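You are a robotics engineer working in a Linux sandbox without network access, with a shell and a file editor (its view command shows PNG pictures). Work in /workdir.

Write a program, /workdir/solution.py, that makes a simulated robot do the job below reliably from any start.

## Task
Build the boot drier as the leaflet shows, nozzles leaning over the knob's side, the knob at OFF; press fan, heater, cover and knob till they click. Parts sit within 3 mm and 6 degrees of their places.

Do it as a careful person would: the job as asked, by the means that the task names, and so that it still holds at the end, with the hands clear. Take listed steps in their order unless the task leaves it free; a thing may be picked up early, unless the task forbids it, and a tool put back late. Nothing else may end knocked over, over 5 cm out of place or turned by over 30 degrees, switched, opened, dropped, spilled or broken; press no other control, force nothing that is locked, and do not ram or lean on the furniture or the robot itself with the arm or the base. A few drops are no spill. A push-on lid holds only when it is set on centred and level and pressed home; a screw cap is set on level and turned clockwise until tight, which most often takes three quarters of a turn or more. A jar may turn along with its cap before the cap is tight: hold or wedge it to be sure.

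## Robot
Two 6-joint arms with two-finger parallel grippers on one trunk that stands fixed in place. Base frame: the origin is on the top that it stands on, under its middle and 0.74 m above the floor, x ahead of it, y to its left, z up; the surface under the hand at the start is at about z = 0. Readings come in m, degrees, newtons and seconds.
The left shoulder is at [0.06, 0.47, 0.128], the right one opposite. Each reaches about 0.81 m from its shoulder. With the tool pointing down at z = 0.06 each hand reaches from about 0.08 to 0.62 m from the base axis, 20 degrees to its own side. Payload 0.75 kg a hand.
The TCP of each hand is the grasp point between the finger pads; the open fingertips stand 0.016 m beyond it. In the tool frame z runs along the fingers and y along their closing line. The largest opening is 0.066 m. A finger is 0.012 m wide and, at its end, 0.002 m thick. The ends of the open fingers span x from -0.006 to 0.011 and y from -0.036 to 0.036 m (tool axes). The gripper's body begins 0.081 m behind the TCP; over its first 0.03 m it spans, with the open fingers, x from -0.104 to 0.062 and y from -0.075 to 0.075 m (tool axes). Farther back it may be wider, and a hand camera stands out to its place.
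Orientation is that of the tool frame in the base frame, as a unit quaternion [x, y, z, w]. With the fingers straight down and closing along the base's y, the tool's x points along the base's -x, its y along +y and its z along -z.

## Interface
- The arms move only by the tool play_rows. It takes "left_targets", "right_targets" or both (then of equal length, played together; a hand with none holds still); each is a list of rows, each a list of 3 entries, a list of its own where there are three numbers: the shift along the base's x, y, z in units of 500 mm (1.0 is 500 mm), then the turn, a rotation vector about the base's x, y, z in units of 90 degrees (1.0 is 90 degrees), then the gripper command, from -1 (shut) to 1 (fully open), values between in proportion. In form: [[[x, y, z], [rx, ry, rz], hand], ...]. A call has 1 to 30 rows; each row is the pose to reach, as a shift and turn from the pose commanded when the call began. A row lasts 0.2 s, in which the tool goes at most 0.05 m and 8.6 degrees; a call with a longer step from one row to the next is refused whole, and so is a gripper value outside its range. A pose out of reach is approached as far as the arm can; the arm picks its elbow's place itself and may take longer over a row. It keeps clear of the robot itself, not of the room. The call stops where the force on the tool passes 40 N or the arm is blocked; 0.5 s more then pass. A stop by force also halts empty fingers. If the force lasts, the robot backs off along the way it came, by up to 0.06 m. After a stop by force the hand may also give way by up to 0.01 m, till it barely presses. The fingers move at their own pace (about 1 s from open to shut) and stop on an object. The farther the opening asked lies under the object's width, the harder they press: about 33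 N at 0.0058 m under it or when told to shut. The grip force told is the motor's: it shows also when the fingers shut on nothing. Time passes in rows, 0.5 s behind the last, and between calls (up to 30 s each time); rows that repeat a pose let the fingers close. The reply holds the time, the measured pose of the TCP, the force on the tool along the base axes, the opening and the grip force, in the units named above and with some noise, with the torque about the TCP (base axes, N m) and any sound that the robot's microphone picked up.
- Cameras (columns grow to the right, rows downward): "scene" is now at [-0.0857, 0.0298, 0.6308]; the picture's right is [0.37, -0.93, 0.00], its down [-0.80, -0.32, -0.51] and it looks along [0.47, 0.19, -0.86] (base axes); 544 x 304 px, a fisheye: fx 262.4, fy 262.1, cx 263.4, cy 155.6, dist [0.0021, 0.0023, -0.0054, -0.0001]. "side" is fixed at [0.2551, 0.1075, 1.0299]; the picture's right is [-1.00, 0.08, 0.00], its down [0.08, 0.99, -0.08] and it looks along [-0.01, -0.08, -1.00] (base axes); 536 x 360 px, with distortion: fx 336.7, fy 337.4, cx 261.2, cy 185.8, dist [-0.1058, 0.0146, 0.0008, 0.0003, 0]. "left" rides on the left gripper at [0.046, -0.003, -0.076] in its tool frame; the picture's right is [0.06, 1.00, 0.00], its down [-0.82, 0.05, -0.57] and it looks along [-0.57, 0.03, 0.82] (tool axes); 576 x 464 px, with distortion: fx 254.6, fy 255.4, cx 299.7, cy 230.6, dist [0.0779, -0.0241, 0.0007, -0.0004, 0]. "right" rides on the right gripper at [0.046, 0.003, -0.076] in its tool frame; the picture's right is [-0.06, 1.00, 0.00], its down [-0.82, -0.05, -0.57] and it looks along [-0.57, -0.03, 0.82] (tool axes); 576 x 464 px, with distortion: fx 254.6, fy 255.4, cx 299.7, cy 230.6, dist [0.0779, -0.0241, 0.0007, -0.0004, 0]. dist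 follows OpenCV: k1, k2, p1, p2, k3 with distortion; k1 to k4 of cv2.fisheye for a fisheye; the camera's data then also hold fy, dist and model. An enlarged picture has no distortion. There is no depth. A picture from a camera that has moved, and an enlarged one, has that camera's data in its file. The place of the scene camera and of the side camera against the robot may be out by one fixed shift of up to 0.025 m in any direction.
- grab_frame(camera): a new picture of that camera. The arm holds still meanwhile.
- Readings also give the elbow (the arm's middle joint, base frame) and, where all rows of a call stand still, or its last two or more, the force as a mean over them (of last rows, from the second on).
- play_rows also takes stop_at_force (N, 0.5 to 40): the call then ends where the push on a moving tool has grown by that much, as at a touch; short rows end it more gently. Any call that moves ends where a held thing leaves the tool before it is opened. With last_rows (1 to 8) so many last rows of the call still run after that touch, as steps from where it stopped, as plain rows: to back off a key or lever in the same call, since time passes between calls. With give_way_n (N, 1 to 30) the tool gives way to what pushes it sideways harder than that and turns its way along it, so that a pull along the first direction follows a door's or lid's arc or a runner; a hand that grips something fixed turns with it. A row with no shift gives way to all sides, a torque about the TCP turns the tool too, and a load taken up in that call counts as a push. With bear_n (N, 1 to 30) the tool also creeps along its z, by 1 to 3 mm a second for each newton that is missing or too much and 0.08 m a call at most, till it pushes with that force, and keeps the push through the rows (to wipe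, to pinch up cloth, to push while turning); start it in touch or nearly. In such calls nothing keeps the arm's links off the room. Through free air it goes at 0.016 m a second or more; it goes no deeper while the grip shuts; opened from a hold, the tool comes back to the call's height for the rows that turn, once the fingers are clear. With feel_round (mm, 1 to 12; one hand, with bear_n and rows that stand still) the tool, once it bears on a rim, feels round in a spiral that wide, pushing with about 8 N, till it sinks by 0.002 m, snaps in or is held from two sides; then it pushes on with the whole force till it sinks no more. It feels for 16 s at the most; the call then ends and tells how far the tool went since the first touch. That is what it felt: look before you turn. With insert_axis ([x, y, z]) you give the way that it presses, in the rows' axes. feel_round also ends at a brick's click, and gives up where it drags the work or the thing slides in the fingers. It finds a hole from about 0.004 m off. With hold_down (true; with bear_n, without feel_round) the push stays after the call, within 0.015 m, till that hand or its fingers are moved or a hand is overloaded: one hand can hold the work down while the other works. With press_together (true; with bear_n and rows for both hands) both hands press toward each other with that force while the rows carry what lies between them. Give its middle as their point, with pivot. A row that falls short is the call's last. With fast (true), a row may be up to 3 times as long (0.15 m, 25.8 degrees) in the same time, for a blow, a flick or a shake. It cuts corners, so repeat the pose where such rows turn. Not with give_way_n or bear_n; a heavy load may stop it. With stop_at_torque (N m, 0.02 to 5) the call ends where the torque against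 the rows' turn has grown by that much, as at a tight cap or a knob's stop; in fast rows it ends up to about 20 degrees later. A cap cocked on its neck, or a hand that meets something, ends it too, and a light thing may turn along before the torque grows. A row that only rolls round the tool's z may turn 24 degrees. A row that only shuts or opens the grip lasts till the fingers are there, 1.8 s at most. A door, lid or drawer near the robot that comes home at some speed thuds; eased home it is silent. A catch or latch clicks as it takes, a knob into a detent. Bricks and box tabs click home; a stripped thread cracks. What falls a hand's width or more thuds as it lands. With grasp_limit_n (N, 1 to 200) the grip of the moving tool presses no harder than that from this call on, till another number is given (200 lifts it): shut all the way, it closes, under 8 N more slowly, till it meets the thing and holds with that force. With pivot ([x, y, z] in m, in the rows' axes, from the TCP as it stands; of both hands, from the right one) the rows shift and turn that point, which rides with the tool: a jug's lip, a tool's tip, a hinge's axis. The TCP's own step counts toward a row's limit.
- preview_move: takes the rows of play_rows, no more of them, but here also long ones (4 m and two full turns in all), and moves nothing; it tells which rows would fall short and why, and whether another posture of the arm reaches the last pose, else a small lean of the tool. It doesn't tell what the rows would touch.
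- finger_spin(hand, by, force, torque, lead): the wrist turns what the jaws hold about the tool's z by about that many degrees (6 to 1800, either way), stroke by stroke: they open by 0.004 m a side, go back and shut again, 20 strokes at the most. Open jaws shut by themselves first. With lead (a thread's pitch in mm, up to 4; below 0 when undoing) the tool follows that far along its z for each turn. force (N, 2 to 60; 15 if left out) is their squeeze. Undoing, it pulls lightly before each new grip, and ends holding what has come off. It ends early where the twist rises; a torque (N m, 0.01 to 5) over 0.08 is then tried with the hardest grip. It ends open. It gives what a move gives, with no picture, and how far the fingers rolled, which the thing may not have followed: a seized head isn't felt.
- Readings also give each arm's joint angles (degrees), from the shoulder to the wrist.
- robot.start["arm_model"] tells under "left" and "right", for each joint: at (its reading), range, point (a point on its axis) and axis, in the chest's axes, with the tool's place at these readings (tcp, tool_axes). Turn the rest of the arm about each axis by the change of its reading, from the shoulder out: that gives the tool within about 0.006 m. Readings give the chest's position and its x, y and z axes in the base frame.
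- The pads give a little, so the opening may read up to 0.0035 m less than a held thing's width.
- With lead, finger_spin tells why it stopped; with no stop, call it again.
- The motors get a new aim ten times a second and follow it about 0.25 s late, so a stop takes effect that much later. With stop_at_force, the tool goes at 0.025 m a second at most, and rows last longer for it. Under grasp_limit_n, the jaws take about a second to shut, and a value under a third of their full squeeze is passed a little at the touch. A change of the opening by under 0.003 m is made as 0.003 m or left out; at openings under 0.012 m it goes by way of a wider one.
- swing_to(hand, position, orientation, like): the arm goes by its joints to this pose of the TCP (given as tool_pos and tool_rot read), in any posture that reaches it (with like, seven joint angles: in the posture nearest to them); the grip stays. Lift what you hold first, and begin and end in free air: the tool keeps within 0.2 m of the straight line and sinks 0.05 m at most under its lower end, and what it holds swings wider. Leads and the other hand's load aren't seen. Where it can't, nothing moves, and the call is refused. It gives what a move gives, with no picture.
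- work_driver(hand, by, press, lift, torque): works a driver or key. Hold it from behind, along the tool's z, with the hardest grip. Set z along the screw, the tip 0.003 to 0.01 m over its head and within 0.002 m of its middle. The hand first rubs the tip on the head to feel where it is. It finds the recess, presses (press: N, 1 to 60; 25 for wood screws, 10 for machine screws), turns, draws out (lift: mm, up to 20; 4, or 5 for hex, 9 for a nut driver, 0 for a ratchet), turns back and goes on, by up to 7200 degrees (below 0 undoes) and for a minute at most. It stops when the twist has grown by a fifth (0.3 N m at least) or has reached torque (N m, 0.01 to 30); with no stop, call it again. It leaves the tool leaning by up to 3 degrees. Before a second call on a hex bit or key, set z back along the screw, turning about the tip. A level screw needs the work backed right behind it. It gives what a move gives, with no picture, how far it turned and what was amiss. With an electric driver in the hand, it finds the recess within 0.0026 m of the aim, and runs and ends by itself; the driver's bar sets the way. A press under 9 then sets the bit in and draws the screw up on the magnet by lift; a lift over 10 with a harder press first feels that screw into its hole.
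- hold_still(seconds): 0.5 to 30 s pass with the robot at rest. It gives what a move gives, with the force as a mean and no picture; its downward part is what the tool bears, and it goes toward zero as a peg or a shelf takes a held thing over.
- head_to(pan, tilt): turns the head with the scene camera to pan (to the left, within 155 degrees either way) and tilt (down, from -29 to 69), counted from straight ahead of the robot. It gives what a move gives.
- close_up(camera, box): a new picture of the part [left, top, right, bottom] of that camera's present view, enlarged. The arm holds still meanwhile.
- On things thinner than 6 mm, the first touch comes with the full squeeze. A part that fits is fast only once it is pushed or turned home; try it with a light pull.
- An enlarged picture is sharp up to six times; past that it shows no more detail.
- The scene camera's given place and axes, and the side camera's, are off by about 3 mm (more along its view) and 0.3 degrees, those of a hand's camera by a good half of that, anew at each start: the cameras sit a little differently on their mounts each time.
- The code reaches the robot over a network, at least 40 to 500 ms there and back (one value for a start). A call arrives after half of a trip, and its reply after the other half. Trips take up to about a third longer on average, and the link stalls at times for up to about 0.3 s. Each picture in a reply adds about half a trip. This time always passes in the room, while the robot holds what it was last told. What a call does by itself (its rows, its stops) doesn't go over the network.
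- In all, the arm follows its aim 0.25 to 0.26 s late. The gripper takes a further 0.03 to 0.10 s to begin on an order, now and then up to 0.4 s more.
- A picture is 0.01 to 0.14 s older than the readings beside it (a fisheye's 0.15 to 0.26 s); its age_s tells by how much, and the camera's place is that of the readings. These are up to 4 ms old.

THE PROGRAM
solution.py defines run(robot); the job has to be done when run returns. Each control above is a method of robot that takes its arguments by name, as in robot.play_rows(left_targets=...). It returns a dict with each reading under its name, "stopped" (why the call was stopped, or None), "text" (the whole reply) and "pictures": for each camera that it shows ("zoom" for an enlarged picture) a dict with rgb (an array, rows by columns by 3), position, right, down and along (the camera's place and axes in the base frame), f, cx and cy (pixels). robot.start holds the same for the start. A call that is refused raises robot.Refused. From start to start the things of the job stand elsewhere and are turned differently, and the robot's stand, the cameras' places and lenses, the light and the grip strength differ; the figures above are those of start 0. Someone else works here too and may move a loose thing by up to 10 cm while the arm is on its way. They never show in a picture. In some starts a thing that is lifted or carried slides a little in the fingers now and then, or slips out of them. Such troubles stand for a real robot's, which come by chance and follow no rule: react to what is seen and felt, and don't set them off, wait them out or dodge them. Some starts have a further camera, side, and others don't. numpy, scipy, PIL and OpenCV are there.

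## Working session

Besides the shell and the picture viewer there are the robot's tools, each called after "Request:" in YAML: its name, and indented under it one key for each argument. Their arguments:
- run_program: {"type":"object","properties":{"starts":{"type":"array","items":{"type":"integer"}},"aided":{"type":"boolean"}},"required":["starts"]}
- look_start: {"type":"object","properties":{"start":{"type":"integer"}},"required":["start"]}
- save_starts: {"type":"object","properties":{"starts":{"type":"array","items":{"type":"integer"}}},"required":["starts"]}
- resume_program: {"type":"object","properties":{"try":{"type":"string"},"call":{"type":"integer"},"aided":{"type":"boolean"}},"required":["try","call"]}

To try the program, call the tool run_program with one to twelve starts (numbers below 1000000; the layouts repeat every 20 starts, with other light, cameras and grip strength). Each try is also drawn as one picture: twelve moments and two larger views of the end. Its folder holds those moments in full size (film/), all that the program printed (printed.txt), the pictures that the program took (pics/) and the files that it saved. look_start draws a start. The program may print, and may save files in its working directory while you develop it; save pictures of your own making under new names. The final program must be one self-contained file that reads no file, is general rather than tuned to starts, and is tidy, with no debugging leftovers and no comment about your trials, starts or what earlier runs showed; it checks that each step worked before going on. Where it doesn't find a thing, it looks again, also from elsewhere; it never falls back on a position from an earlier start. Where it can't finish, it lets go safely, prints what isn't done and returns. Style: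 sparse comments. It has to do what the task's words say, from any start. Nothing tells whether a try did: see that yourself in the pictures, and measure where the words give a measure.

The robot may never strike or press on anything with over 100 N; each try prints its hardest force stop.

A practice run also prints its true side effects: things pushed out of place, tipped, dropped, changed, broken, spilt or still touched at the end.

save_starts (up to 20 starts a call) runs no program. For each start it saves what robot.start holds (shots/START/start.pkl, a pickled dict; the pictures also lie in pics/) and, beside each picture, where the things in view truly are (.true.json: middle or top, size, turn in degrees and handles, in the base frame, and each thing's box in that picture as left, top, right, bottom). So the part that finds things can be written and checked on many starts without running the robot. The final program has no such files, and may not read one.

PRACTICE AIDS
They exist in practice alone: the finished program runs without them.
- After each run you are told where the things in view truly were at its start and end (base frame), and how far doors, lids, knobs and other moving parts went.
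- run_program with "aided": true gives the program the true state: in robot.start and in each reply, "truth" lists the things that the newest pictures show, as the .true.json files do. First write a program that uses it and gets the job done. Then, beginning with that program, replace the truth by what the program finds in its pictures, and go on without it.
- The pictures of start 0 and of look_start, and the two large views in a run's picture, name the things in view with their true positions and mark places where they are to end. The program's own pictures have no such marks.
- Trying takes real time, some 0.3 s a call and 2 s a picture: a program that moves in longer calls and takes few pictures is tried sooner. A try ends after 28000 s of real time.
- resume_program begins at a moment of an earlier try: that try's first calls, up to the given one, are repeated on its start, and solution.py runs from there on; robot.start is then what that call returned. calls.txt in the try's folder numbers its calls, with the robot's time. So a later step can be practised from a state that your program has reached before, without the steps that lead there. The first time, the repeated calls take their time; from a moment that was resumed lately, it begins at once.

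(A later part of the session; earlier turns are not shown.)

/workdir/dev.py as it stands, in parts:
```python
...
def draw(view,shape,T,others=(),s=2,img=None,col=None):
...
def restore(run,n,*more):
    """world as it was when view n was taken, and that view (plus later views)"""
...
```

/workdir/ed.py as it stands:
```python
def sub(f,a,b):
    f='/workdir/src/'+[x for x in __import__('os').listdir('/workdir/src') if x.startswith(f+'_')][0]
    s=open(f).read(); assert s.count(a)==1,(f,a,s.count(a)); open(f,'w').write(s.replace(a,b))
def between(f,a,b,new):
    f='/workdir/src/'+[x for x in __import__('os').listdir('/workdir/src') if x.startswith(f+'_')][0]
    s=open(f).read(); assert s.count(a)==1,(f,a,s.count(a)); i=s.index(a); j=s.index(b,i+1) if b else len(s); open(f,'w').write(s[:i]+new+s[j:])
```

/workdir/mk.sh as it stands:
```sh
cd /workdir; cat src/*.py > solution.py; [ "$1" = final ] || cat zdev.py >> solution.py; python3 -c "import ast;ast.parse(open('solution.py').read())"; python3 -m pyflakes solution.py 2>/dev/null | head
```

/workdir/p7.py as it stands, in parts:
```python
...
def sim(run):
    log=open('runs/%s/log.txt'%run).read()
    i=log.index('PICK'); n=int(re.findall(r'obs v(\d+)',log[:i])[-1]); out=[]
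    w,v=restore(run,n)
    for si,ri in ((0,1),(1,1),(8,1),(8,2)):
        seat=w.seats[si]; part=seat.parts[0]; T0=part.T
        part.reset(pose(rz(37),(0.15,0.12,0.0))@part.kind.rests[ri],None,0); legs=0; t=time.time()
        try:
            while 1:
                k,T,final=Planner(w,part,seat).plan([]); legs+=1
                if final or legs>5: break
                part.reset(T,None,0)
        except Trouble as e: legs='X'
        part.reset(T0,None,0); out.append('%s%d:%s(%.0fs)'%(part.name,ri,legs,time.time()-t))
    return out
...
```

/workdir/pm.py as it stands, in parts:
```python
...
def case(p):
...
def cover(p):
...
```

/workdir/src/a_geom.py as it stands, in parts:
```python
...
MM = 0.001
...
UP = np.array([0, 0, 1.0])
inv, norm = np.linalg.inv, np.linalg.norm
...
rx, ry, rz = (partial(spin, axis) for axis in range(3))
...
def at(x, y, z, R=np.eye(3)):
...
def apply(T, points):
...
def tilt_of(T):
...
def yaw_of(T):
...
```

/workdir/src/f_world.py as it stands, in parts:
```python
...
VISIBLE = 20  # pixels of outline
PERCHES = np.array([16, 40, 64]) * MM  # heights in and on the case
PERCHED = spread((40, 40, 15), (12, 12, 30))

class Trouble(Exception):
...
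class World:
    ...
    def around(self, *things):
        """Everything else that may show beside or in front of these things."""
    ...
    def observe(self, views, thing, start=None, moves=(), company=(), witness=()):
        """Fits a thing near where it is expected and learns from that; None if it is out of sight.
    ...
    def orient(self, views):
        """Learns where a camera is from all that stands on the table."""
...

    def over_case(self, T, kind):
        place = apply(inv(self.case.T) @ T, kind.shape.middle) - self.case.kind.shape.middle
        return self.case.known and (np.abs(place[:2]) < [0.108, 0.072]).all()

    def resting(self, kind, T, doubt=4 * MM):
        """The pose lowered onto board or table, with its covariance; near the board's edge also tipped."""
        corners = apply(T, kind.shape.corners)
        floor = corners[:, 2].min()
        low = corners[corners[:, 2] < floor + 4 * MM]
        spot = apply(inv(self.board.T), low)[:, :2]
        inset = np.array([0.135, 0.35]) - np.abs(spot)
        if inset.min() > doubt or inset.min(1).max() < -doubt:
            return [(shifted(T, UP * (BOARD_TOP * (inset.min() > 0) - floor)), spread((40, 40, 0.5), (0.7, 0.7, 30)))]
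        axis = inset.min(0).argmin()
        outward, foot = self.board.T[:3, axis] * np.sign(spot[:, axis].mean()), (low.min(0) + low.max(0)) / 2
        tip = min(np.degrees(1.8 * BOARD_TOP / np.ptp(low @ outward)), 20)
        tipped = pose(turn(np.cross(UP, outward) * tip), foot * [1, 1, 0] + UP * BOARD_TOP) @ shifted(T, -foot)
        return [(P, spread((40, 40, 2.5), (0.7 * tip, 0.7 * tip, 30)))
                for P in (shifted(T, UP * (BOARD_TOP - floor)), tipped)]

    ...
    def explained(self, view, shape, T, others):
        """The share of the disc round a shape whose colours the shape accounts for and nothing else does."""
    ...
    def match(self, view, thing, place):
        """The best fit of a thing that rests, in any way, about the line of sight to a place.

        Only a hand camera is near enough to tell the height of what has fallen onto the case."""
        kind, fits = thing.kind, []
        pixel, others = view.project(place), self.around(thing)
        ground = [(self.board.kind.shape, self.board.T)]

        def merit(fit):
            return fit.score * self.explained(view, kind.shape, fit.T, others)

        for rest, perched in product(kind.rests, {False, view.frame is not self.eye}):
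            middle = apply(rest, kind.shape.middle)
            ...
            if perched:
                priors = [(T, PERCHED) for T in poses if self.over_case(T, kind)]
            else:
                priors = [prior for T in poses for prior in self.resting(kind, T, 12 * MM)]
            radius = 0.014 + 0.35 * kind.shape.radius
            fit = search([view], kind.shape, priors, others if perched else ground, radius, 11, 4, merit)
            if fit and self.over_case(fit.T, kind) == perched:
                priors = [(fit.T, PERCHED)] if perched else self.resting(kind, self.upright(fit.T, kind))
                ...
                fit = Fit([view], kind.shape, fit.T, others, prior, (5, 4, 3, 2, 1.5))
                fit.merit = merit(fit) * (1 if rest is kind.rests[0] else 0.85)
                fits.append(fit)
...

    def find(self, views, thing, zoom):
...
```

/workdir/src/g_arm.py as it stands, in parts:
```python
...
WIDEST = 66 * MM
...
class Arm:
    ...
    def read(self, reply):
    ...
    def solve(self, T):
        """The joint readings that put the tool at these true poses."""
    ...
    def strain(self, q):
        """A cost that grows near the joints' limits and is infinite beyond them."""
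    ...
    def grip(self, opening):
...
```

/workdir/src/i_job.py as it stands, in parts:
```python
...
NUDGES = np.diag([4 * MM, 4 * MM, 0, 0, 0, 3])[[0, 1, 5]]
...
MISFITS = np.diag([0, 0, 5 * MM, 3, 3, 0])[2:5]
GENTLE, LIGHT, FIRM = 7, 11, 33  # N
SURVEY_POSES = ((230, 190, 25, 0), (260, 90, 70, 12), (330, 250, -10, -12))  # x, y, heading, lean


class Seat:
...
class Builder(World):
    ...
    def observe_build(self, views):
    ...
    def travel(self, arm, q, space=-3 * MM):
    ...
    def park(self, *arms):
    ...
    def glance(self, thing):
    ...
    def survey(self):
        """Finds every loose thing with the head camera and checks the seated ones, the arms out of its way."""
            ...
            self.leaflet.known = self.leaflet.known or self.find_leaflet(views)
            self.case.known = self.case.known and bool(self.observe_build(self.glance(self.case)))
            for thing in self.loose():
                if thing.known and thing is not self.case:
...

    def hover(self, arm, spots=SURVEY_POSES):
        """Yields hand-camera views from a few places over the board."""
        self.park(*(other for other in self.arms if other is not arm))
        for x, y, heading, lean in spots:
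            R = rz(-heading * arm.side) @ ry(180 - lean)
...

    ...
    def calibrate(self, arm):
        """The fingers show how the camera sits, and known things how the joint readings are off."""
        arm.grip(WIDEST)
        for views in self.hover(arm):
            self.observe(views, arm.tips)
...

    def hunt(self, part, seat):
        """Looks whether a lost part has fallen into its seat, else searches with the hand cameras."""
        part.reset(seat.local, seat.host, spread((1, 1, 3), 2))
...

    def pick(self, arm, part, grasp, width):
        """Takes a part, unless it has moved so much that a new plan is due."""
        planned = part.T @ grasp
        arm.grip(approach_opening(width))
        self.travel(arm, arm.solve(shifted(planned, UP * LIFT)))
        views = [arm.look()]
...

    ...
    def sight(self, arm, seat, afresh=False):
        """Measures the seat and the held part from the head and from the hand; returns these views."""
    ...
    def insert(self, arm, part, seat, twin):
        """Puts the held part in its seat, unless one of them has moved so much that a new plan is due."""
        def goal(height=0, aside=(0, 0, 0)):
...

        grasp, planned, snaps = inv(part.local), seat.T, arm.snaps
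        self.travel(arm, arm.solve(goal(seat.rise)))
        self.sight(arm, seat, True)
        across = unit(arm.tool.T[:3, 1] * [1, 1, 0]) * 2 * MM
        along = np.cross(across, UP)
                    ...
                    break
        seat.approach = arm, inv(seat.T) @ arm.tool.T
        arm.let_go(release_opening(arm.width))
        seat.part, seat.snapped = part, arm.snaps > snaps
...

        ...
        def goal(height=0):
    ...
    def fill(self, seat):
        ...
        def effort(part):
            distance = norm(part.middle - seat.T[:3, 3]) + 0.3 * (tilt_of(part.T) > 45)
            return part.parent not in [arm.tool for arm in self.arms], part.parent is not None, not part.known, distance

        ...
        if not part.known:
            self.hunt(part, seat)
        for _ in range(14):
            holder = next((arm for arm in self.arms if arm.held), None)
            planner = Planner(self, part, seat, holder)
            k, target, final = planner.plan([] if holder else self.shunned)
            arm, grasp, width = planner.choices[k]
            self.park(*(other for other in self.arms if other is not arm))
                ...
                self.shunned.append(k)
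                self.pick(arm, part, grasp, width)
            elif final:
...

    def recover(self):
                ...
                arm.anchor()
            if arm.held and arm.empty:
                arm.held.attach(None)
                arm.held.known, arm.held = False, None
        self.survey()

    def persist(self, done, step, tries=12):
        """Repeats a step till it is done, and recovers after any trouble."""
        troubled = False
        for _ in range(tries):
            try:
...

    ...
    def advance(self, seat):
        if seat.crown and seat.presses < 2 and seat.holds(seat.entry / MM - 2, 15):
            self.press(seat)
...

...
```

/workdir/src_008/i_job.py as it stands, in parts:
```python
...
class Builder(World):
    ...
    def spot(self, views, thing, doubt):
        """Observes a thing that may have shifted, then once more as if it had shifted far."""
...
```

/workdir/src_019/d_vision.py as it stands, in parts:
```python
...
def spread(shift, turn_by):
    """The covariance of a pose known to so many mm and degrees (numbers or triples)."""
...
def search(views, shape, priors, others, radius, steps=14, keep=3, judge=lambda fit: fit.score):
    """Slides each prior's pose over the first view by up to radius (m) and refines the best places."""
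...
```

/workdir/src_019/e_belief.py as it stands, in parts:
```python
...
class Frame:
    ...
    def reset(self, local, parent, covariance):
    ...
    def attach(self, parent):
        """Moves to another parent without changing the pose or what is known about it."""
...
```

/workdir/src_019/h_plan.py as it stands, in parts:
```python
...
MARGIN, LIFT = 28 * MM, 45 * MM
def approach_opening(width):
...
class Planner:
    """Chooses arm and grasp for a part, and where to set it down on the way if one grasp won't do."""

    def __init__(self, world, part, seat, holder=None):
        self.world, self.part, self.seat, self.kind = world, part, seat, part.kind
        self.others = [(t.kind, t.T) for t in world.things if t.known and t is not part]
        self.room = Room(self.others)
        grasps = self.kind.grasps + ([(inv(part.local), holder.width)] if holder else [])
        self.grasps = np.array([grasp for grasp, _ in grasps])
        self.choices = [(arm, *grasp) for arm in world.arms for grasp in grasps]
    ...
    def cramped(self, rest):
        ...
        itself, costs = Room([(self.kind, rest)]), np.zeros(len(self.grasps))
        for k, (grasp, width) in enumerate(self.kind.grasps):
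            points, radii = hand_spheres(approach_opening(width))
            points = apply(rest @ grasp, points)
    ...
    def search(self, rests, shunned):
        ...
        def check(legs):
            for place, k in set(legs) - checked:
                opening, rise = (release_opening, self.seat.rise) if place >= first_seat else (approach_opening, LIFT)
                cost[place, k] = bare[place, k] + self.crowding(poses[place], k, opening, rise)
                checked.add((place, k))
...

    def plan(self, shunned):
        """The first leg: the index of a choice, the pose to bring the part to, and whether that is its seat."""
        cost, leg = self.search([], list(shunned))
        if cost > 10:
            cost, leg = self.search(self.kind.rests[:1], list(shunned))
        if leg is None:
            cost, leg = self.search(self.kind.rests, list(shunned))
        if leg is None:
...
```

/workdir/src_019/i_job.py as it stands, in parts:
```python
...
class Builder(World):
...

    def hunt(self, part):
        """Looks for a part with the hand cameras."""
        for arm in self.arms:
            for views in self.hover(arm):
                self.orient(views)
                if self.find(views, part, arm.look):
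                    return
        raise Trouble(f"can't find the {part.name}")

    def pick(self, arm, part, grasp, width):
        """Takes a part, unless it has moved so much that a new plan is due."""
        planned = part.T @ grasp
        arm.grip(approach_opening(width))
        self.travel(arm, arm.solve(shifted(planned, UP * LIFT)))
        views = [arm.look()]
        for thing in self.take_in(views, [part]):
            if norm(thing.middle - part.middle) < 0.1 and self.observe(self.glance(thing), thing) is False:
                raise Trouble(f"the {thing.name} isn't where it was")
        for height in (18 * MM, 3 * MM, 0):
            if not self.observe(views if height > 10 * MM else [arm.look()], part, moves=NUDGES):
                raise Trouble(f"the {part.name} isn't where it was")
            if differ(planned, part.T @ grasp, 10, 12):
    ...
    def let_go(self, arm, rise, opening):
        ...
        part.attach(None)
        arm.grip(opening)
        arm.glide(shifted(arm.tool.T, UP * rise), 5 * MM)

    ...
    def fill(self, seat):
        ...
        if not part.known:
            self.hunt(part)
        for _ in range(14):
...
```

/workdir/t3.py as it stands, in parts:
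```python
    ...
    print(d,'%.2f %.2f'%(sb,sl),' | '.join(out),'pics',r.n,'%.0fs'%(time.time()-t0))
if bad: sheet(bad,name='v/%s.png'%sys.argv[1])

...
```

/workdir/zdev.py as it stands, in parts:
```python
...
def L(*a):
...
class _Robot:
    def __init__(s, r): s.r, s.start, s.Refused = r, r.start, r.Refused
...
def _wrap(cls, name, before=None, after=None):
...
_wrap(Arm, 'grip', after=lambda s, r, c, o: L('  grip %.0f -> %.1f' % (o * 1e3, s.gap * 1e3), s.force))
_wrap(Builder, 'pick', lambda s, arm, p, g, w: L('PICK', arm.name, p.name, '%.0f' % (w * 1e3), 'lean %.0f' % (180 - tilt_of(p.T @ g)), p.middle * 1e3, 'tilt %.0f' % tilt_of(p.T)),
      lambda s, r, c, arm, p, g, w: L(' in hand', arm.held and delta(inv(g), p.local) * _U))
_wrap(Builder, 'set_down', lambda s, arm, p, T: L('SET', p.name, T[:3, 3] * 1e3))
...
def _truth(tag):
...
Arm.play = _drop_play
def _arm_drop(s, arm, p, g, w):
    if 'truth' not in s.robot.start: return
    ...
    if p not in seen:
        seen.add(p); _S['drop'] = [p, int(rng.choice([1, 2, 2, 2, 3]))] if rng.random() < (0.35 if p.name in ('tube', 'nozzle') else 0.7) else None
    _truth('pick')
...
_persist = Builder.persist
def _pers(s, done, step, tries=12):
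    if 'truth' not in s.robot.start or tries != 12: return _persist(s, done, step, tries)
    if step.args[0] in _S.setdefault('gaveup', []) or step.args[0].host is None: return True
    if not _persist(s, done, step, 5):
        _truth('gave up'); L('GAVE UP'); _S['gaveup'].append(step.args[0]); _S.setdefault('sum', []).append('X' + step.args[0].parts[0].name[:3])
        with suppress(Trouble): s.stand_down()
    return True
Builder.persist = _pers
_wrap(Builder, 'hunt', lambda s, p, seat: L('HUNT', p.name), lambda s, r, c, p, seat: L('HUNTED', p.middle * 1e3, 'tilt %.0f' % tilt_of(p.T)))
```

```bash
cd /workdir; for s in 2 3 6 10 12 15 17 19; do echo "== $s"; awk '/DROP/{on=1} on&&/DROP|HUNTED|PICK|TROUBLE|SEATED|GAVE|TRUE gave/{ if($0!~/dev drop/){k=$3" "$4" "$5" "$6; if(k!=last)print substr($0,1,135); last=k}} /SEATED.*done True|GAVE UP/{on=0}' runs/021_start$s/log.txt | cut -d' ' -f1,3- | grep -v "HUNT " | awk '!s[substr($0,index($0," "),45)]++' | head -24; done
```

```text
== 2
123 DROP fan [293.6  34.2  90.9] tilt 0
173 HUNTED [293.8  34.7  40.3] tilt 0
173 PICK left fan 57 lean 0 [293.8  34.7  40.3] tilt 0
234 SEATED fan snap False done False [ 0.  -0.1  0.9  0.3  0.   0.3]
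261 SEATED fan snap True done True [ 0.  -0.   0.1  0.3  0.2  0.4]
280 DROP heater [308.6 240.4  68.9] tilt 7
300 PICK left heater 18 lean 0 [314.3 238.8  23. ] tilt 0
359 SEATED heater snap True done True [ 0.   0.   0.4 -0.1 -0.   0.1]
380 DROP cover [328.8 -25.6 115.8] tilt 1
475 HUNTED [331.2 -34.1  22.2] tilt 0
475 PICK right cover 40 lean 0 [331.2 -34.1  22.2] tilt 0
481 TROUBLE ("the cover isn't where it was",)
576 HUNTED [330.9 -18.3  22.3] tilt 0
576 TROUBLE ('no way to hold the cover',)
675 HUNTED [331.1 -18.2  22.2] tilt 0
770 HUNTED [314.6  32.6  77.3] tilt 43
771 PICK left cover 12 lean 32 [314.6  32.6  77.3] tilt 43
782    TRUE gave up drier cover {'centre': [0.321, -0.043, 0.068], 'yaw': 105.0, 'tilt': 21, 'foot_top_z': [0.012, 0.125]}
782 GAVE UP
== 3
184 DROP heater [319.7 103.6 129.8] tilt 0
204 PICK left heater 18 lean 0 [307.5 197.8  23. ] tilt 180
328 SEATED heater snap True done True [-0.2 -0.1 -0.1 -0.3 -0.4 -0.1]
429 DROP tube [375.4  54.5 158.3] tilt 1
431 TROUBLE ('out of reach',)
449 PICK left tube 28 lean 15 [435.3  65.1  61. ] tilt 0
458 TROUBLE ("the tube isn't where it was",)
477 PICK left tube 28 lean 15 [435.4  65.2  61. ] tilt 0
490 PICK left tube 36 lean 15 [375.1  53.9 119.4] tilt 0
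542 SEATED tube snap False done True [ 0.  -0.1  0.1 -0.1 -0.1  0.3]
635 DROP nozzle [373.3  63.7 233.8] tilt 0
659 PICK right nozzle 43 lean 13 [ 191.9 -275.5   38.5] tilt 13
694 PICK left nozzle 43 lean 15 [ 139.8 -120.9   34. ] tilt 0
719 TROUBLE ("the left arm doesn't get there",)
755 PICK left nozzle 43 lean 30 [420.5 320.1  40.2] tilt 1
842 SEATED nozzle snap False done False [ 0.9  0.9  7.3 -6.9  2.2 -0.5]
842 PICK left nozzle 43 lean 23 [369.4   6.  201. ] tilt 22
854 TROUBLE ("the nozzle isn't where it was",)
854    TRUE gave up toe nozzle {'centre': [0.374, 0.058, 0.189], 'yaw': -180.0, 'tilt': 0, 'foot_top_z': [0.155, 0.223]}
854 GAVE UP
1028 DROP knob [251.6  94.2  98.5] tilt 14
1068 TROUBLE ("can't find the case",)
1173    TRUE gave up timer knob {'centre': [-0.07, 1.71, -0.725], 'yaw': -100.0, 'tilt': 90, 'foot_top_z': [-0.742, -0.708]}
== 6
64 DROP filter [410.2 186.1  74.2] tilt 2
84 TROUBLE ('no way to hold the filter',)
129    TRUE gave up air filter {'centre': [0.409, 0.16, 0.01], 'yaw': 7.0, 'tilt': 90, 'foot_top_z': [0.006, 0.014]}
129 GAVE UP
146 DROP fan [274.3 191.9  66.4] tilt 1
166 PICK left fan 16 lean 0 [274.7 191.8  20.5] tilt 0
230 SEATED fan snap True done True [-0.2 -0.1 -0.2 -0.2 -0.  -0.3]
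348 DROP cover [ 383.1 -153.2   37.2] tilt 1
368 PICK right cover 12 lean 10 [ 384.  -153.4   21.6] tilt 0
421 SEATED cover snap True done True [-0.   0.1  0.3 -0.3 -0.1  0. ]
551 DROP nozzle [332.9 151.7 227.6] tilt 2
571 PICK right nozzle 43 lean 0 [ 227.7 -257.9   40.6] tilt 0
606 PICK left nozzle 43 lean 15 [ 140.9 -120.2   34.2] tilt 0
673 SEATED nozzle snap False done True [-0.2  0.2  0.8  0.5  0.1 -0.1]
795 DROP knob [266.9  10.5  96.5] tilt 1
842 TROUBLE ('no room',)
849 HUNTED [268.1   6.3  42.3] tilt 0
849 TROUBLE ('no way to hold the knob',)
866 PICK right knob 30 lean 1 [268.1  10.3  47.7] tilt 1
957 SEATED knob snap True done True [-0.   0.1 -0.7 -0.1 -0.1 -0.6]
== 10
200 DROP heater [342.6 -11.6 116.2] tilt 3
273 HUNTED [342.7 -10.1  32.4] tilt 178
273 TROUBLE ('no way to hold the heater',)
321    TRUE gave up heater block {'centre': [0.34, -0.012, 0.035], 'yaw': -89.0, 'tilt': 0, 'foot_top_z': [0.018, 0.052]}
321 GAVE UP
344 DROP cover [347.6  22.2  84.6] tilt 0
406 SEATED cover snap True done True [-0.   0.1  0.3 -0.4  0.1  0. ]
574 DROP nozzle [337.5  82.5 219.2] tilt 0
612 TROUBLE ('no way to hold the nozzle',)
711    TRUE gave up toe nozzle {'centre': [0.335, 0.086, 0.189], 'yaw': -90.0, 'tilt': 0, 'foot_top_z': [0.155, 0.223]}
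837 DROP knob [248.9 229.6  71.5] tilt 5
858 PICK left knob 30 lean 19 [249.1 226.4  15.1] tilt 1
912 SEATED knob snap True done True [ 0.   0.  -0.8  0.  -0.  -0.7]
== 12
120 DROP fan [274.8  18.1 169.2] tilt 0
176 HUNTED [312.7  38.2  47.6] tilt 92
176 PICK left fan 57 lean 37 [312.7  38.2  47.6] tilt 92
208 PICK left fan 16 lean 0 [420.2 119.7  20.5] tilt 0
265 SEATED fan snap True done True [ 0.2 -0.1 -0.4 -0.3  0.1  0.3]
473 DROP tube [ 386.1 -233.6  120.2] tilt 5
494 PICK right tube 36 lean 15 [ 326.6 -272.4   61. ] tilt 0
549 SEATED tube snap False done True [-0.4  0.3  0.1 -0.  -0.1  0.2]
742 DROP knob [240.6 258.4  22.1] tilt 0
775 PICK left knob 30 lean 20 [300.5 299.3  14.8] tilt 0
867 SEATED knob snap True done True [-0.   0.  -0.   0.9 -0.3 -0.8]
== 15
65 DROP filter [292.2  10.  172.2] tilt 1
122 HUNTED [283.3  43.   33. ] tilt 13
122 TROUBLE ('no way to hold the filter',)
170    TRUE gave up air filter {'centre': [0.275, 0.043, 0.035], 'yaw': 54.0, 'tilt': 160, 'foot_top_z': [0.017, 0.053]}
170 GAVE UP
192 DROP fan [255.7  28.2  69.6] tilt 1
243 HUNTED [254.4  21.9  46.7] tilt 29
243 PICK right fan 16 lean 20 [254.4  21.9  46.7] tilt 29
350 SEATED fan snap True done True [-0.1 -0.   0.3  0.  -0.1 -0.9]
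462 DROP cover [235.9   2.8 171.6] tilt 1
518 TROUBLE ("can't find the case",)
653    TRUE gave up drier cover {'centre': [0.229, 0.004, 0.076], 'yaw': 176.0, 'tilt': 1, 'foot_top_z': [0.058, 0.094]}
671 DROP knob [231.4 139.3  64.7] tilt 1
856    TRUE gave up timer knob {'centre': [0.219, 0.14, 0.015], 'yaw': 70.0, 'tilt': 0, 'foot_top_z': [0.006, 0.025]}
== 17
61 DROP filter [412.1 236.2  69.7] tilt 0
139 TROUBLE ("can't find the filter",)
367    TRUE gave up air filter {'centre': [0.412, 0.259, 0.016], 'yaw': 90.0, 'tilt': 109, 'foot_top_z': [0.006, 0.027]}
367 GAVE UP
386 DROP fan [325.6  77.1  92.3] tilt 1
437 HUNTED [324.6  77.1  39.5] tilt 0
437 PICK left fan 57 lean 0 [324.6  77.1  39.5] tilt 0
506 SEATED fan snap True done True [ 0.   0.1  0.   0.4  0.  -0.1]
621 DROP cover [319.5  51.2 106.5] tilt 0
681 TROUBLE ("can't find the case",)
841    TRUE gave up drier cover {'centre': [0.319, 0.056, 0.075], 'yaw': -171.0, 'tilt': 5, 'foot_top_z': [0.055, 0.096]}
863 DROP knob [242.9 131.3  70. ] tilt 0
1125    TRUE gave up timer knob {'centre': [0.242, 0.132, 0.051], 'yaw': -168.0, 'tilt': 0, 'foot_top_z': [0.041, 0.06]}
== 19
65 DROP filter [216.3  67.8 154.5] tilt 1
122 HUNTED [257.5   9.3  35.4] tilt 23
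122 TROUBLE ('no way to hold the filter',)
170    TRUE gave up air filter {'centre': [0.263, 0.011, 0.036], 'yaw': -114.0, 'tilt': 159, 'foot_top_z': [0.018, 0.054]}
170 GAVE UP
337 DROP cover [266.5  39.2  86.5] tilt 1
383 TROUBLE ('stopped in row 7 (right hand): the held thing left the tool; the commanded pose is now the measured one',)
426 PICK right cover 12 lean 0 [ 295.6 -440.9   16.4] tilt 0
489 SEATED cover snap True done True [ 0.   0.1 -0.1 -0.5 -0.1  0.1]
664 DROP nozzle [421.2 283.1  72.7] tilt 1
701 PICK left nozzle 43 lean 15 [420.6 282.8  40.1] tilt 0
756 SEATED nozzle snap False done True [ 0.4  0.2  0.6  0.4 -0.1 -0.2]
771 DROP nozzle [ 292.9 -267.3   82.2] tilt 0
806 PICK right nozzle 43 lean 26 [ 272.8 -298.9   25.1] tilt 71
907 SEATED nozzle snap False done True [ 0.3 -0.   0.7  0.5 -0.1  0.3]
```

```bash
cd /workdir && cat > /tmp/e6.py <<'EOF'
import sys; sys.path.insert(0,'/workdir')
from ed import *
between('f',"    def over_case(","    def resting(",'''    def in_case(self, kind, T):
        """Whether a thing that stood so would reach into the case."""
        points = apply(inv(self.case.T) @ T, kind.hull)
        return self.case.known and (np.abs(points + [0, 0.026, 0]) < [0.1, 0.064, 0.02]).all(1).any()

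''')
sub('f',"PERCHES = np.array([16, 40, 64]) * MM  # heights in and on the case\n","PERCHES = np.array([14, 38, 62]) * MM  # heights at which a fallen part may lie on something\n")
sub('f',"of what has fallen onto the case.","of what has fallen onto something.")
sub('f',"""                priors = [(T, PERCHED) for T in poses if self.over_case(T, kind)]
""","""                priors = [(T, PERCHED) for T in poses]
""")
sub('f',"if fit and self.over_case(fit.T, kind) == perched:","if fit and (perched or not self.in_case(kind, fit.T)):")
sub('f',"fit.merit = merit(fit) * (1 if rest is kind.rests[0] else 0.85)","fit.merit = merit(fit) * 0.85 ** (perched + (rest is not kind.rests[0]))")
between('i',"    def hunt(","    def pick(",'''    def hunt(self, part):
        """Looks for a part with the hand cameras, first from over the middle of the board."""
        for arm in self.arms:
            for views in self.hover(arm, sorted(SURVEY_POSES, key=lambda spot: spot[1])):
                self.orient(views)
                if self.find(views, part, arm.look):
                    return
        raise Trouble(f"can't find the {part.name}")

    def adopt(self, part):
        """Looks whether a dropped part has fallen into its seat."""
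        seat = next(seat for seat in self.seats if part in seat.parts and not seat.part)
        part.reset(seat.local, seat.host, spread((0.5, 0.5, 3), 2))
        views = self.glance(part)
        if (self.observe(views, part, moves=np.r_[NUDGES, MISFITS])
                and self.explained(views[0], part.kind.shape, part.T, self.around(part)) > 0.05):
            seat.part, part.known = part, True
        else:
            part.attach(None)

''')
sub('i',"self.hunt(part, seat)","self.hunt(part)")
sub('i',"part.parent is not None, not part.known, distance","part.parent is not None, part.known, distance")
sub('i',"""            self.case.known = self.case.known and bool(self.observe_build(self.glance(self.case)))
""","""            if self.case.known and not self.observe_build(self.glance(self.case)):
                self.case.known = not self.cover.known  # a fallen cover may hide it
""")
between('i',"""            if arm.held and arm.empty:""","    def persist(","""            if arm.held and arm.empty:
                part, arm.held = arm.held, None
                part.attach(None)
                part.known = False
                self.park(*self.arms)
                self.adopt(part)
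        self.survey()

""")
sub('i',"""        seat.approach = arm, inv(seat.T) @ arm.tool.T
""","")
sub('i',"""        self.travel(arm, arm.solve(goal(seat.rise)))
        self.sight(arm, seat, True)
        across""","""        seat.approach = arm, twin @ grasp
        self.travel(arm, arm.solve(goal(seat.rise)))
        self.sight(arm, seat, True)
        across""")
sub('i',"if seat.crown and seat.presses < 2 and","if seat.crown and seat.approach and seat.presses < 2 and")
# tight mode
sub('h',"""    def __init__(self, world, part, seat, holder=None):
""","""    def __init__(self, world, part, seat, holder=None, tight=False):
""")
sub('h','''if one grasp won't do."""
''','''if one grasp won't do.

    For a part in a tight spot the fingers open less and reach less deep."""
''')
sub('h',"""        grasps = self.kind.grasps + ([(inv(part.local), holder.width)] if holder else [])
""","""        self.opening = narrow_opening if tight else wide_opening
        grasps = [(T @ at(0, 0, -4 * tight), width) for T, width in self.kind.grasps]
        grasps += [(inv(part.local), holder.width)] if holder else []
""")
sub('h',"""        for k, (grasp, width) in enumerate(self.kind.grasps):
""","""        for k, (_, grasp, width) in enumerate(self.choices[:len(self.kind.grasps)]):
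""")
sub('h',"""                opening, rise = (release_opening, self.seat.rise) if place >= first_seat else (approach_opening, LIFT)
""","""                opening = narrow_opening if place >= first_seat else wide_opening if place else self.opening
                rise = self.seat.rise if place >= first_seat else LIFT
""")
between('h',"""    def plan(self, shunned):""",None,'''    def plan(self, shunned):
        """The first leg, if any: the index of a choice, the pose to bring the part to, and whether that is its seat."""
        cost, leg = self.search([], shunned)
        if cost > 10:
            leg = self.search(self.kind.rests[:1], shunned)[1] or self.search(self.kind.rests, shunned)[1]
        return leg
''')
sub('i',"""            planner = Planner(self, part, seat, holder)
            k, target, final = planner.plan([] if holder else self.shunned)
""","""            for tight in (False, True):
                planner = Planner(self, part, seat, holder, tight)
                leg = planner.plan([] if holder else self.shunned)
                if leg:
                    break
            else:
                raise Trouble('no way to hold the ' + part.name)
            k, target, final = leg
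""")
sub('i',"self.pick(arm, part, grasp, width)","self.pick(arm, part, grasp, width, planner.opening(width))")
sub('i',"def pick(self, arm, part, grasp, width):","def pick(self, arm, part, grasp, width, opening):")
sub('i',"""        arm.grip(approach_opening(width))
        self.travel""","""        arm.grip(opening)
        self.travel""")
sub('i',"""            arm.grip(approach_opening(width))
            raise""","""            arm.grip(opening)
            raise""")
EOF
python3 /tmp/e6.py; sed -i 's/approach_opening/wide_opening/g; s/release_opening/narrow_opening/g' src/*.py
sed -i 's/lambda s, arm, p, g, w: L/lambda s, arm, p, g, w, o: L/; s/lambda s, r, c, arm, p, g, w: L/lambda s, r, c, arm, p, g, w, o: L/; s/def _arm_drop(s, arm, p, g, w)/def _arm_drop(s, arm, p, g, w, o)/; s/lambda s, p, seat: L(.HUNT., p.name), lambda s, r, c, p, seat:/lambda s, p: L("HUNT", p.name), lambda s, r, c, p:/' zdev.py
cat >> zdev.py <<'EOF'
_wrap(Builder, 'adopt', after=lambda s, r, c, p: L('ADOPT', p.known, p.middle * 1e3, 'tilt %.0f' % tilt_of(p.T)))
EOF
bash mk.sh; for s in 2 15 17 10; do echo == $s; grep -E "DROP (cover|heater)|HUNT|obs v" runs/021_start$s/log.txt | grep -A40 -E "DROP (cover|heater)" | grep -E "DROP|HUNT|board\+|case\+" | cut -c1-90 | head -22; done
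```

```text
== 2
280 463 DROP heater [308.6 240.4  68.9] tilt 7
291 482    obs v109 case+ True 0.44 578 [-0.7  1.4  0.   0.1  0.   0. ] 
304 500    obs v119 board+ True 0.69 206 [ 0.3 -0.7 -0.  -0.1 -0.1 -0.1] 
321 526    obs v125 case+ True 0.37 268 [-0.1 -0.   0.1  0.   0.1 -0. ] 
321 526    obs v124 board+ True 0.56 407 [-0.8 -0.4 -0.3 -0.1  0.3  0.1] 
347 561    obs v133 case+ True 0.42 133 [-0.9 -0.5  0.5  0.3 -0.2 -0. ] 
347 561    obs v132 board+ True 0.51 292 [ 0.  -0.3  0.5  0.5 -0.6  0. ] 
380 628 DROP cover [328.8 -25.6 115.8] tilt 1
392 647    obs v143 case+ True 0.27 555 [ 0.   0.1  0.2  0.  -0.   0. ] 
406 658    obs v154 case+ True 0.28 569 [-0.8  1.3 -0.4  0.1  0.  -0. ] 
420 668    obs v165 case+ True 0.26 558 [ 2.  -2.3  0.7 -0.1 -0.1  0. ] 
431 668 HUNT cover
435 686    obs v178 board+ True 0.54 544 [-0.7 -0.7 -0.1 -0.1  0.1 -0.1] 
444 702    obs v182 board+ True 0.53 231 [-0.6 -0.3  0.2 -0.2  0.  -0. ] 
453 717    obs v186 board+ True 0.56 386 [ 0.5  0.7 -0.4 -0.  -0.1  0.1] 
459 733    obs v188 board+ True 0.45 190 [-1.6  0.8  0.5  0.4  0.3 -0. ] 
468 744    obs v192 board+ True 0.58 134 [-0.8 -0.1  0.   0.   0.3  0.3] 
473 752    obs v194 board+ True 0.45 255 [ 0.7 -1.  -1.9 -0.2  0.2 -0.1] 
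475 754 HUNTED [331.2 -34.1  22.2] tilt 0
479 763    obs v196 board+ False 0.24 404 [-2.8  3.8  1.6  0.2  0.5  0.1] 
490 780    obs v200 case+ False 0.20 554 [-0.7  1.4 -0.1  0.1  0.  -0. ] 
== 15
462 658 DROP cover [235.9   2.8 171.6] tilt 1
474 677    obs v216 case+ False 0.16 620 [-0.6  0.6 -0.1  0.   0.   0. ] 
== 17
621 1127 DROP cover [319.5  51.2 106.5] tilt 0
633 1150    obs v305 case+ False 0.16 828 [ 0.2 -0.1  0.2 -0.   0.  -0. ] 
== 10
200 343 DROP heater [342.6 -11.6 116.2] tilt 3
212 363    obs v62 case+ True 0.43 759 [-0.5 -0.   0.4 -0.1 -0.   0. ] 
225 371    obs v72 case+ True 0.44 748 [ 0.8 -1.4  1.  -0.1 -0.1 -0. ] 
238 379    obs v82 case+ True 0.43 731 [-2.4  2.9 -1.1  0.1  0.1  0. ] 
247 379 HUNT heater
251 394    obs v93 board+ True 0.50 363 [-0.3  1.2 -0.7  0.2 -0.  -0.1] 
258 410    obs v96 board+ True 0.62 179 [ 0.2  1.1 -1.2  0.1 -0.1 -0.1] 
261 416    obs v97 board+ True 0.56 386 [ 0.7 -0.8  1.1 -0.3 -0.   0. ] 
271 447    obs v101 board+ True 0.52 783 [ 1.   0.6 -0.8 -0.  -0.1 -0.1] 
273 448 HUNTED [342.7 -10.1  32.4] tilt 178
282 469    obs v105 case+ True 0.44 759 [ 0.8 -1.4  1.  -0.1 -0.1 -0. ] 
344 545 DROP cover [347.6  22.2  84.6] tilt 0
356 564    obs v148 case+ True 0.44 762 [-0.3 -0.   0.2  0.  -0.  -0.1] 
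369 579    obs v158 case+ True 0.37 328 [-0.2 -0.2  0.1  0.1 -0.  -0.1] 
369 579    obs v157 board+ True 0.69 74 [ 0.4 -2.5 -1.5  0.2 -0.3 -0.1] 
373 585    obs v160 case+ True 0.44 326 [-0.2 -0.   0.   0.1  0.1 -0. ] 
373 585    obs v159 board+ True 0.66 102 [-0.3 -0.5 -0.9  0.1  0.1 -0. ] 
393 610    obs v166 case+ True 0.47 203 [-0.2 -0.   0.4  0.1 -0.  -0. ] 
393 610    obs v165 board+ True 0.64 110 [-0.5  0.1 -0.8  0.   0.  -0. ] 
406 628    obs v168 case+ True 0.59 313 [0.1 0.1 0.1 0.1 0.1 0.1] 
406 628    obs v167 board+ True 0.59 247 [-0.  -0.1 -0.   0.   0.3  0. ] 
```

```bash
cd /workdir && cat > f3.py <<'EOF'
exec(open('dev.py').read())
import re
run,name=sys.argv[1:3]
log=open('runs/%s/log.txt'%run).read(); i=log.index('HUNT '+name); j=min(x for x in (log.find('HUNTED',i),log.find("can't find",i)) if x>0)
ns=[int(x) for x in re.findall(r'obs v(\d+) board\+',log[i:j])]
ims=[]
for n in ns:
    w,v=restore(run,n); w.orient([v]); part=getattr(w,name); t=time.time()
    ok=w.find([v],part,lambda *a:v)
    msg=''
    if ok:
        seat=next(s for s in w.seats if part in s.parts)
        msg=[Planner(w,part,seat,None,tight).plan([]) is not None for tight in (0,1)]
    print(n,ok,part.middle*1e3,'tilt %.0f yaw %.0f'%(tilt_of(part.T),yaw_of(part.T)),'%.0fs'%(time.time()-t),msg,flush=True)
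    ims.append(cv2.resize(draw(v,part.kind.shape,part.T,w.around(part)),(576,464)))
ims+=[ims[0]*0]*(6-len(ims)); cv2.imwrite('v/%s.png'%name,np.vstack([np.hstack(ims[:3]),np.hstack(ims[3:6])]))
EOF
(timeout 560 python3 f3.py 021_start2 cover > /tmp/a.txt 2>&1 & (timeout 280 python3 f3.py 021_start10 heater; timeout 270 python3 f3.py 021_start17 filter) > /tmp/b.txt 2>&1; wait); cat /tmp/a.txt /tmp/b.txt
```

```text
178 False [285.8   36.33  70.43] tilt 0 yaw 171 10s 
182 False [285.78  36.33  70.43] tilt 0 yaw 171 8s 
186 False [285.7   36.4   70.43] tilt 0 yaw 171 3s 
188 True [327.87 -46.89  65.52] tilt 24 yaw 106 3s [True, True]
192 False [285.94  36.35  70.43] tilt 0 yaw 171 2s 
194 True [327.58 -47.11  65.43] tilt 25 yaw -74 3s [True, True]
93 False [348.55 -37.46  34.84] tilt 0 yaw -90 14s 
96 False [348.76 -37.51  34.84] tilt 0 yaw -90 0s 
97 False [348.79 -37.43  34.84] tilt 0 yaw -90 17s 
101 True [344.29 -13.53  36.07] tilt 2 yaw -91 7s [False, True]
63 False [386.32  89.2   30.95] tilt 3 yaw -168 0s 
64 False [386.28  89.16  30.95] tilt 3 yaw -168 2s 
66 False [385.94  89.48  30.95] tilt 3 yaw -168 3s 
68 True [410.51 249.09  22.26] tilt 72 yaw -93 4s [True, True]
70 False [386.01  89.51  30.95] tilt 3 yaw -168 1s 
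72 False [386.17  89.85  30.95] tilt 3 yaw -168 0s 
```

View /workdir/v/cover.png

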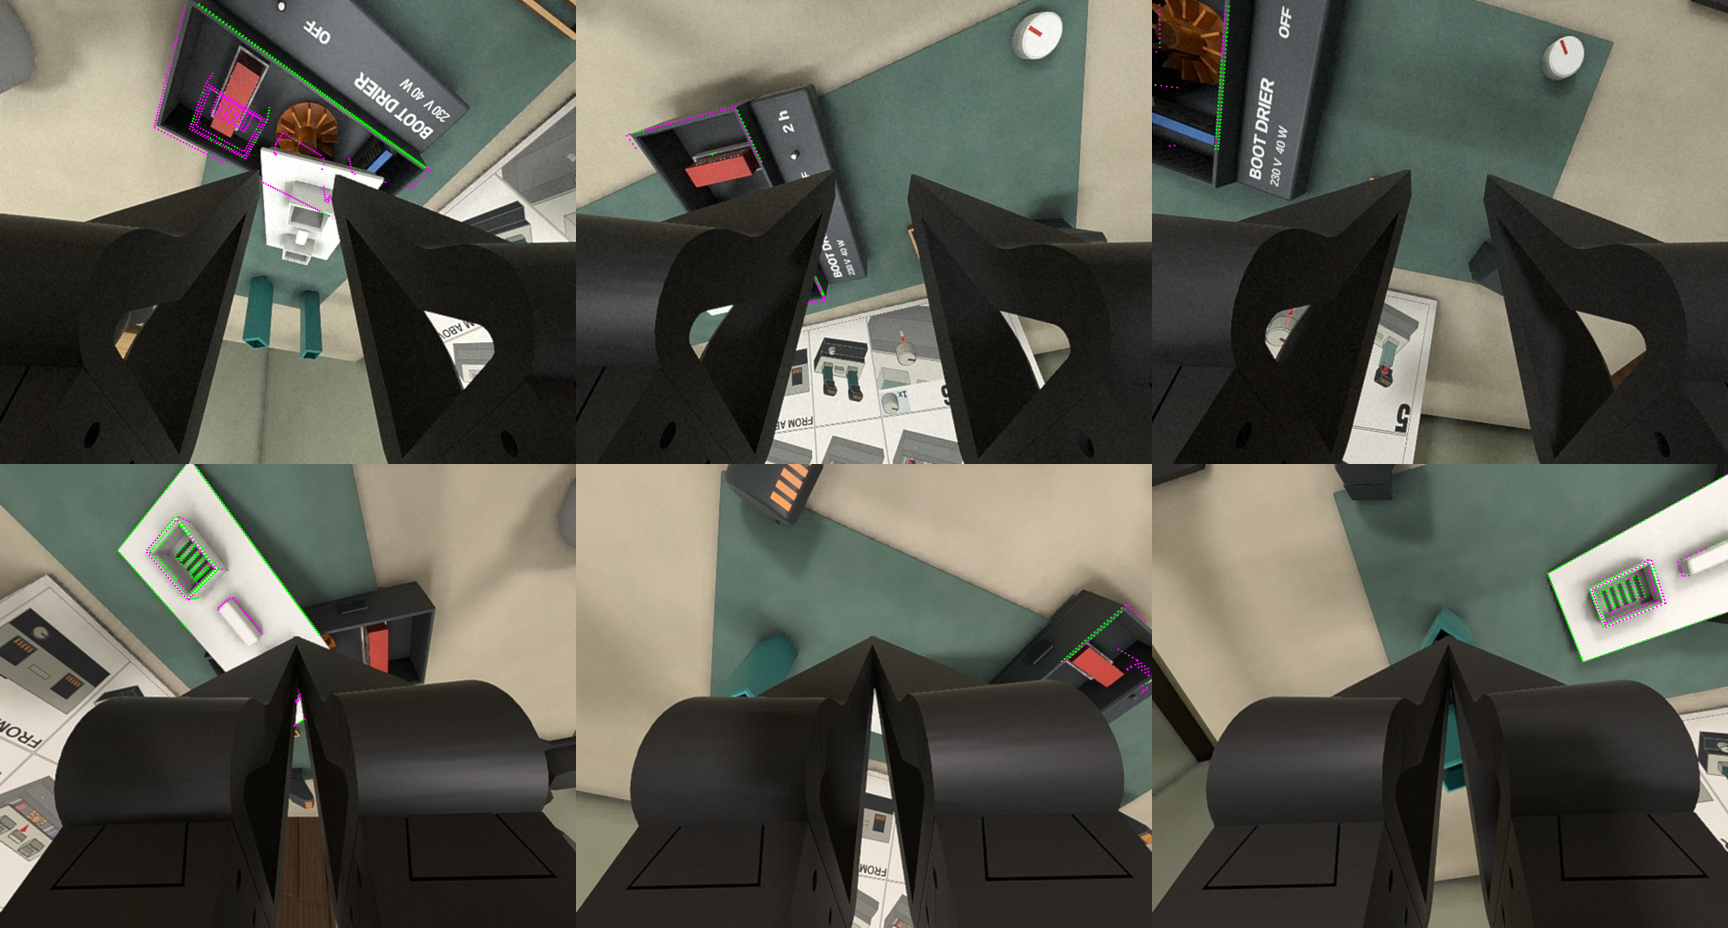

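View /workdir/v/heater.png

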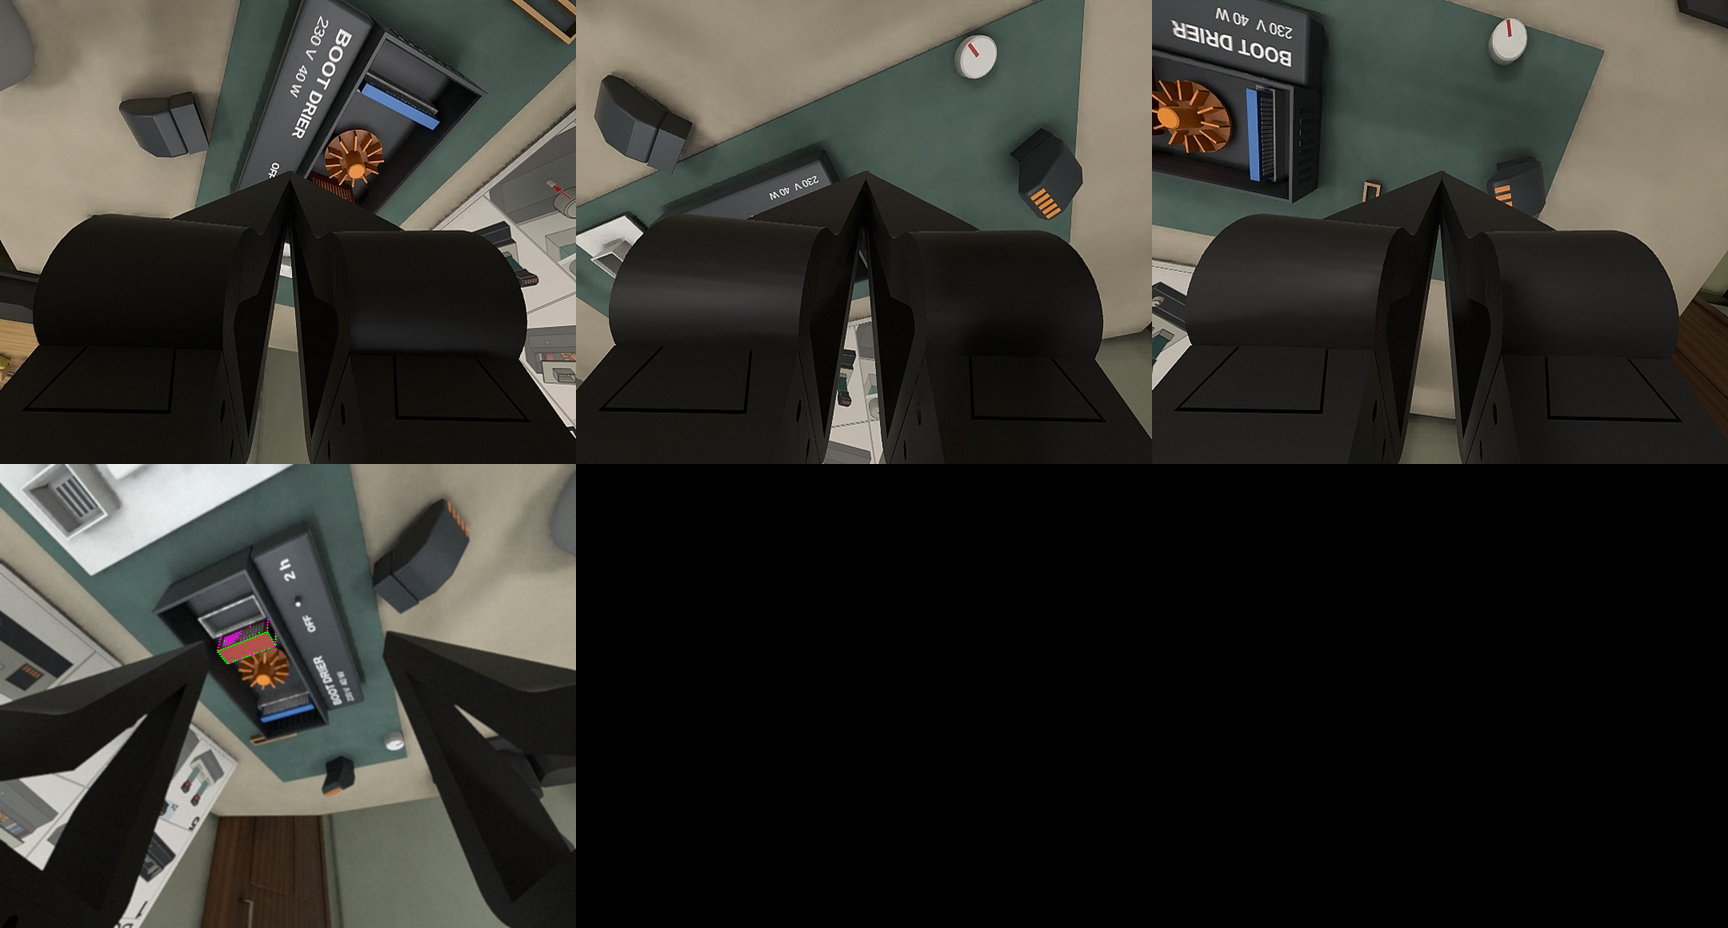

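```bash
cd /workdir && cat > /tmp/e7.py <<'EOF'
import sys; sys.path.insert(0,'/workdir')
from ed import *
sub('i',"  # x, y, heading, lean\n","  # x, y, heading, lean\nHUNT_POSES = ((360, 30, 55, 20), (430, 280, 20, 15), *SURVEY_POSES)\n")
sub('i',"sorted(SURVEY_POSES, key=lambda spot: spot[1])","HUNT_POSES")
sub('i',"with the hand cameras, first from over the middle of the board.","with the hand cameras.")
sub('i',"def hover(self, arm, spots=SURVEY_POSES):","def hover(self, arm, spots):")
sub('i',"""        arm.grip(WIDEST)
        for views in self.hover(arm):""","""        for views in self.hover(arm, SURVEY_POSES):""")
sub('i',"""        for x, y, heading, lean in spots:""","""        arm.grip(WIDEST)
        for x, y, heading, lean in spots:""")
EOF
python3 /tmp/e7.py; python3 - <<'EOF'
exec(open('/workdir/dev.py').read())
w,v=restore('021_start10',93)
for a in w.arms:
    for x,y,h,l in HUNT_POSES:
        print([ (a.solve(at(x,y*a.side,z,rz(-h*a.side)@ry(180-l))).round(), round(float(a.strain(a.solve(at(x,y*a.side,z,rz(-h*a.side)@ry(180-l))))),1)) for z in (205,280)])
EOF
sed -i "s/(0.35 if p.name in ('tube', 'nozzle') else 0.7)/dict(heater=1, cover=1, filter=0.25).get(p.name, 0.4)/; s/rng.choice(\[1, 2, 2, 2, 3\])/rng.choice([1, 1, 2, 2, 2, 3])/" zdev.py
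python3 - <<'EOF'
s=open('/workdir/zdev.py').read()
a=s.index("def _pers("); b=s.index("Builder.persist = _pers")
s=s[:a]+'''def _pers(s, done, step, tries=12):
    if 'truth' not in s.robot.start or tries != 12: return _persist(s, done, step, tries)
    if _persist(s, done, step, 6): return True
    _truth('gave up'); L('GAVE UP'); _S.setdefault('sum', []).append('X')
    return False
'''+s[b:]
open('/workdir/zdev.py','w').write(s)
EOF
bash mk.sh
```

```text
[(array([-54.,  21.,  68.,  -4.,  74.,   1.]), 0.2), (array([-54.,  24.,  48.,  -4.,  91.,   1.]), 0.9)]
[(array([-26.,   1.,  94.,  -2.,  73.,  -7.]), 0.1), (array([-26.,   2.,  80.,  -2.,  87.,  -7.]), 0.2)]
[(array([-56.,  -6., 101.,  -4.,  88., -32.]), 0.2), (array([-56.,  -5.,  86.,  -4., 102., -32.]), 0.7)]
[(array([-59.,   6.,  88.,  -6.,  77.,  10.]), 0.1), (array([-59.,   6.,  73.,  -6.,  92.,  10.]), 0.4)]
[(array([-32.,   3.,  91., -13.,  97., -43.]), 0.4), (array([-32.,   4.,  76., -13., 111., -45.]), 1.5)]
[(array([57., 20., 69., -0., 68.,  3.]), 0.1), (array([57., 23., 50., -0., 85.,  3.]), 0.7)]
[(array([29.,  0., 96., -2., 67., 11.]), 0.0), (array([29.,  0., 81., -2., 81., 10.]), 0.2)]
[(array([ 60.,  -7., 103.,  -0.,  82.,  36.]), 0.1), (array([60., -7., 88., -0., 96., 36.]), 0.4)]
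[(array([62.,  5., 90.,  2., 71., -7.]), 0.1), (array([62.,  5., 74.,  2., 86., -6.]), 0.2)]
[(array([35.,  2., 93.,  8., 91., 47.]), 0.3), (array([ 35.,   3.,  78.,   9., 106.,  49.]), 0.9)]
```

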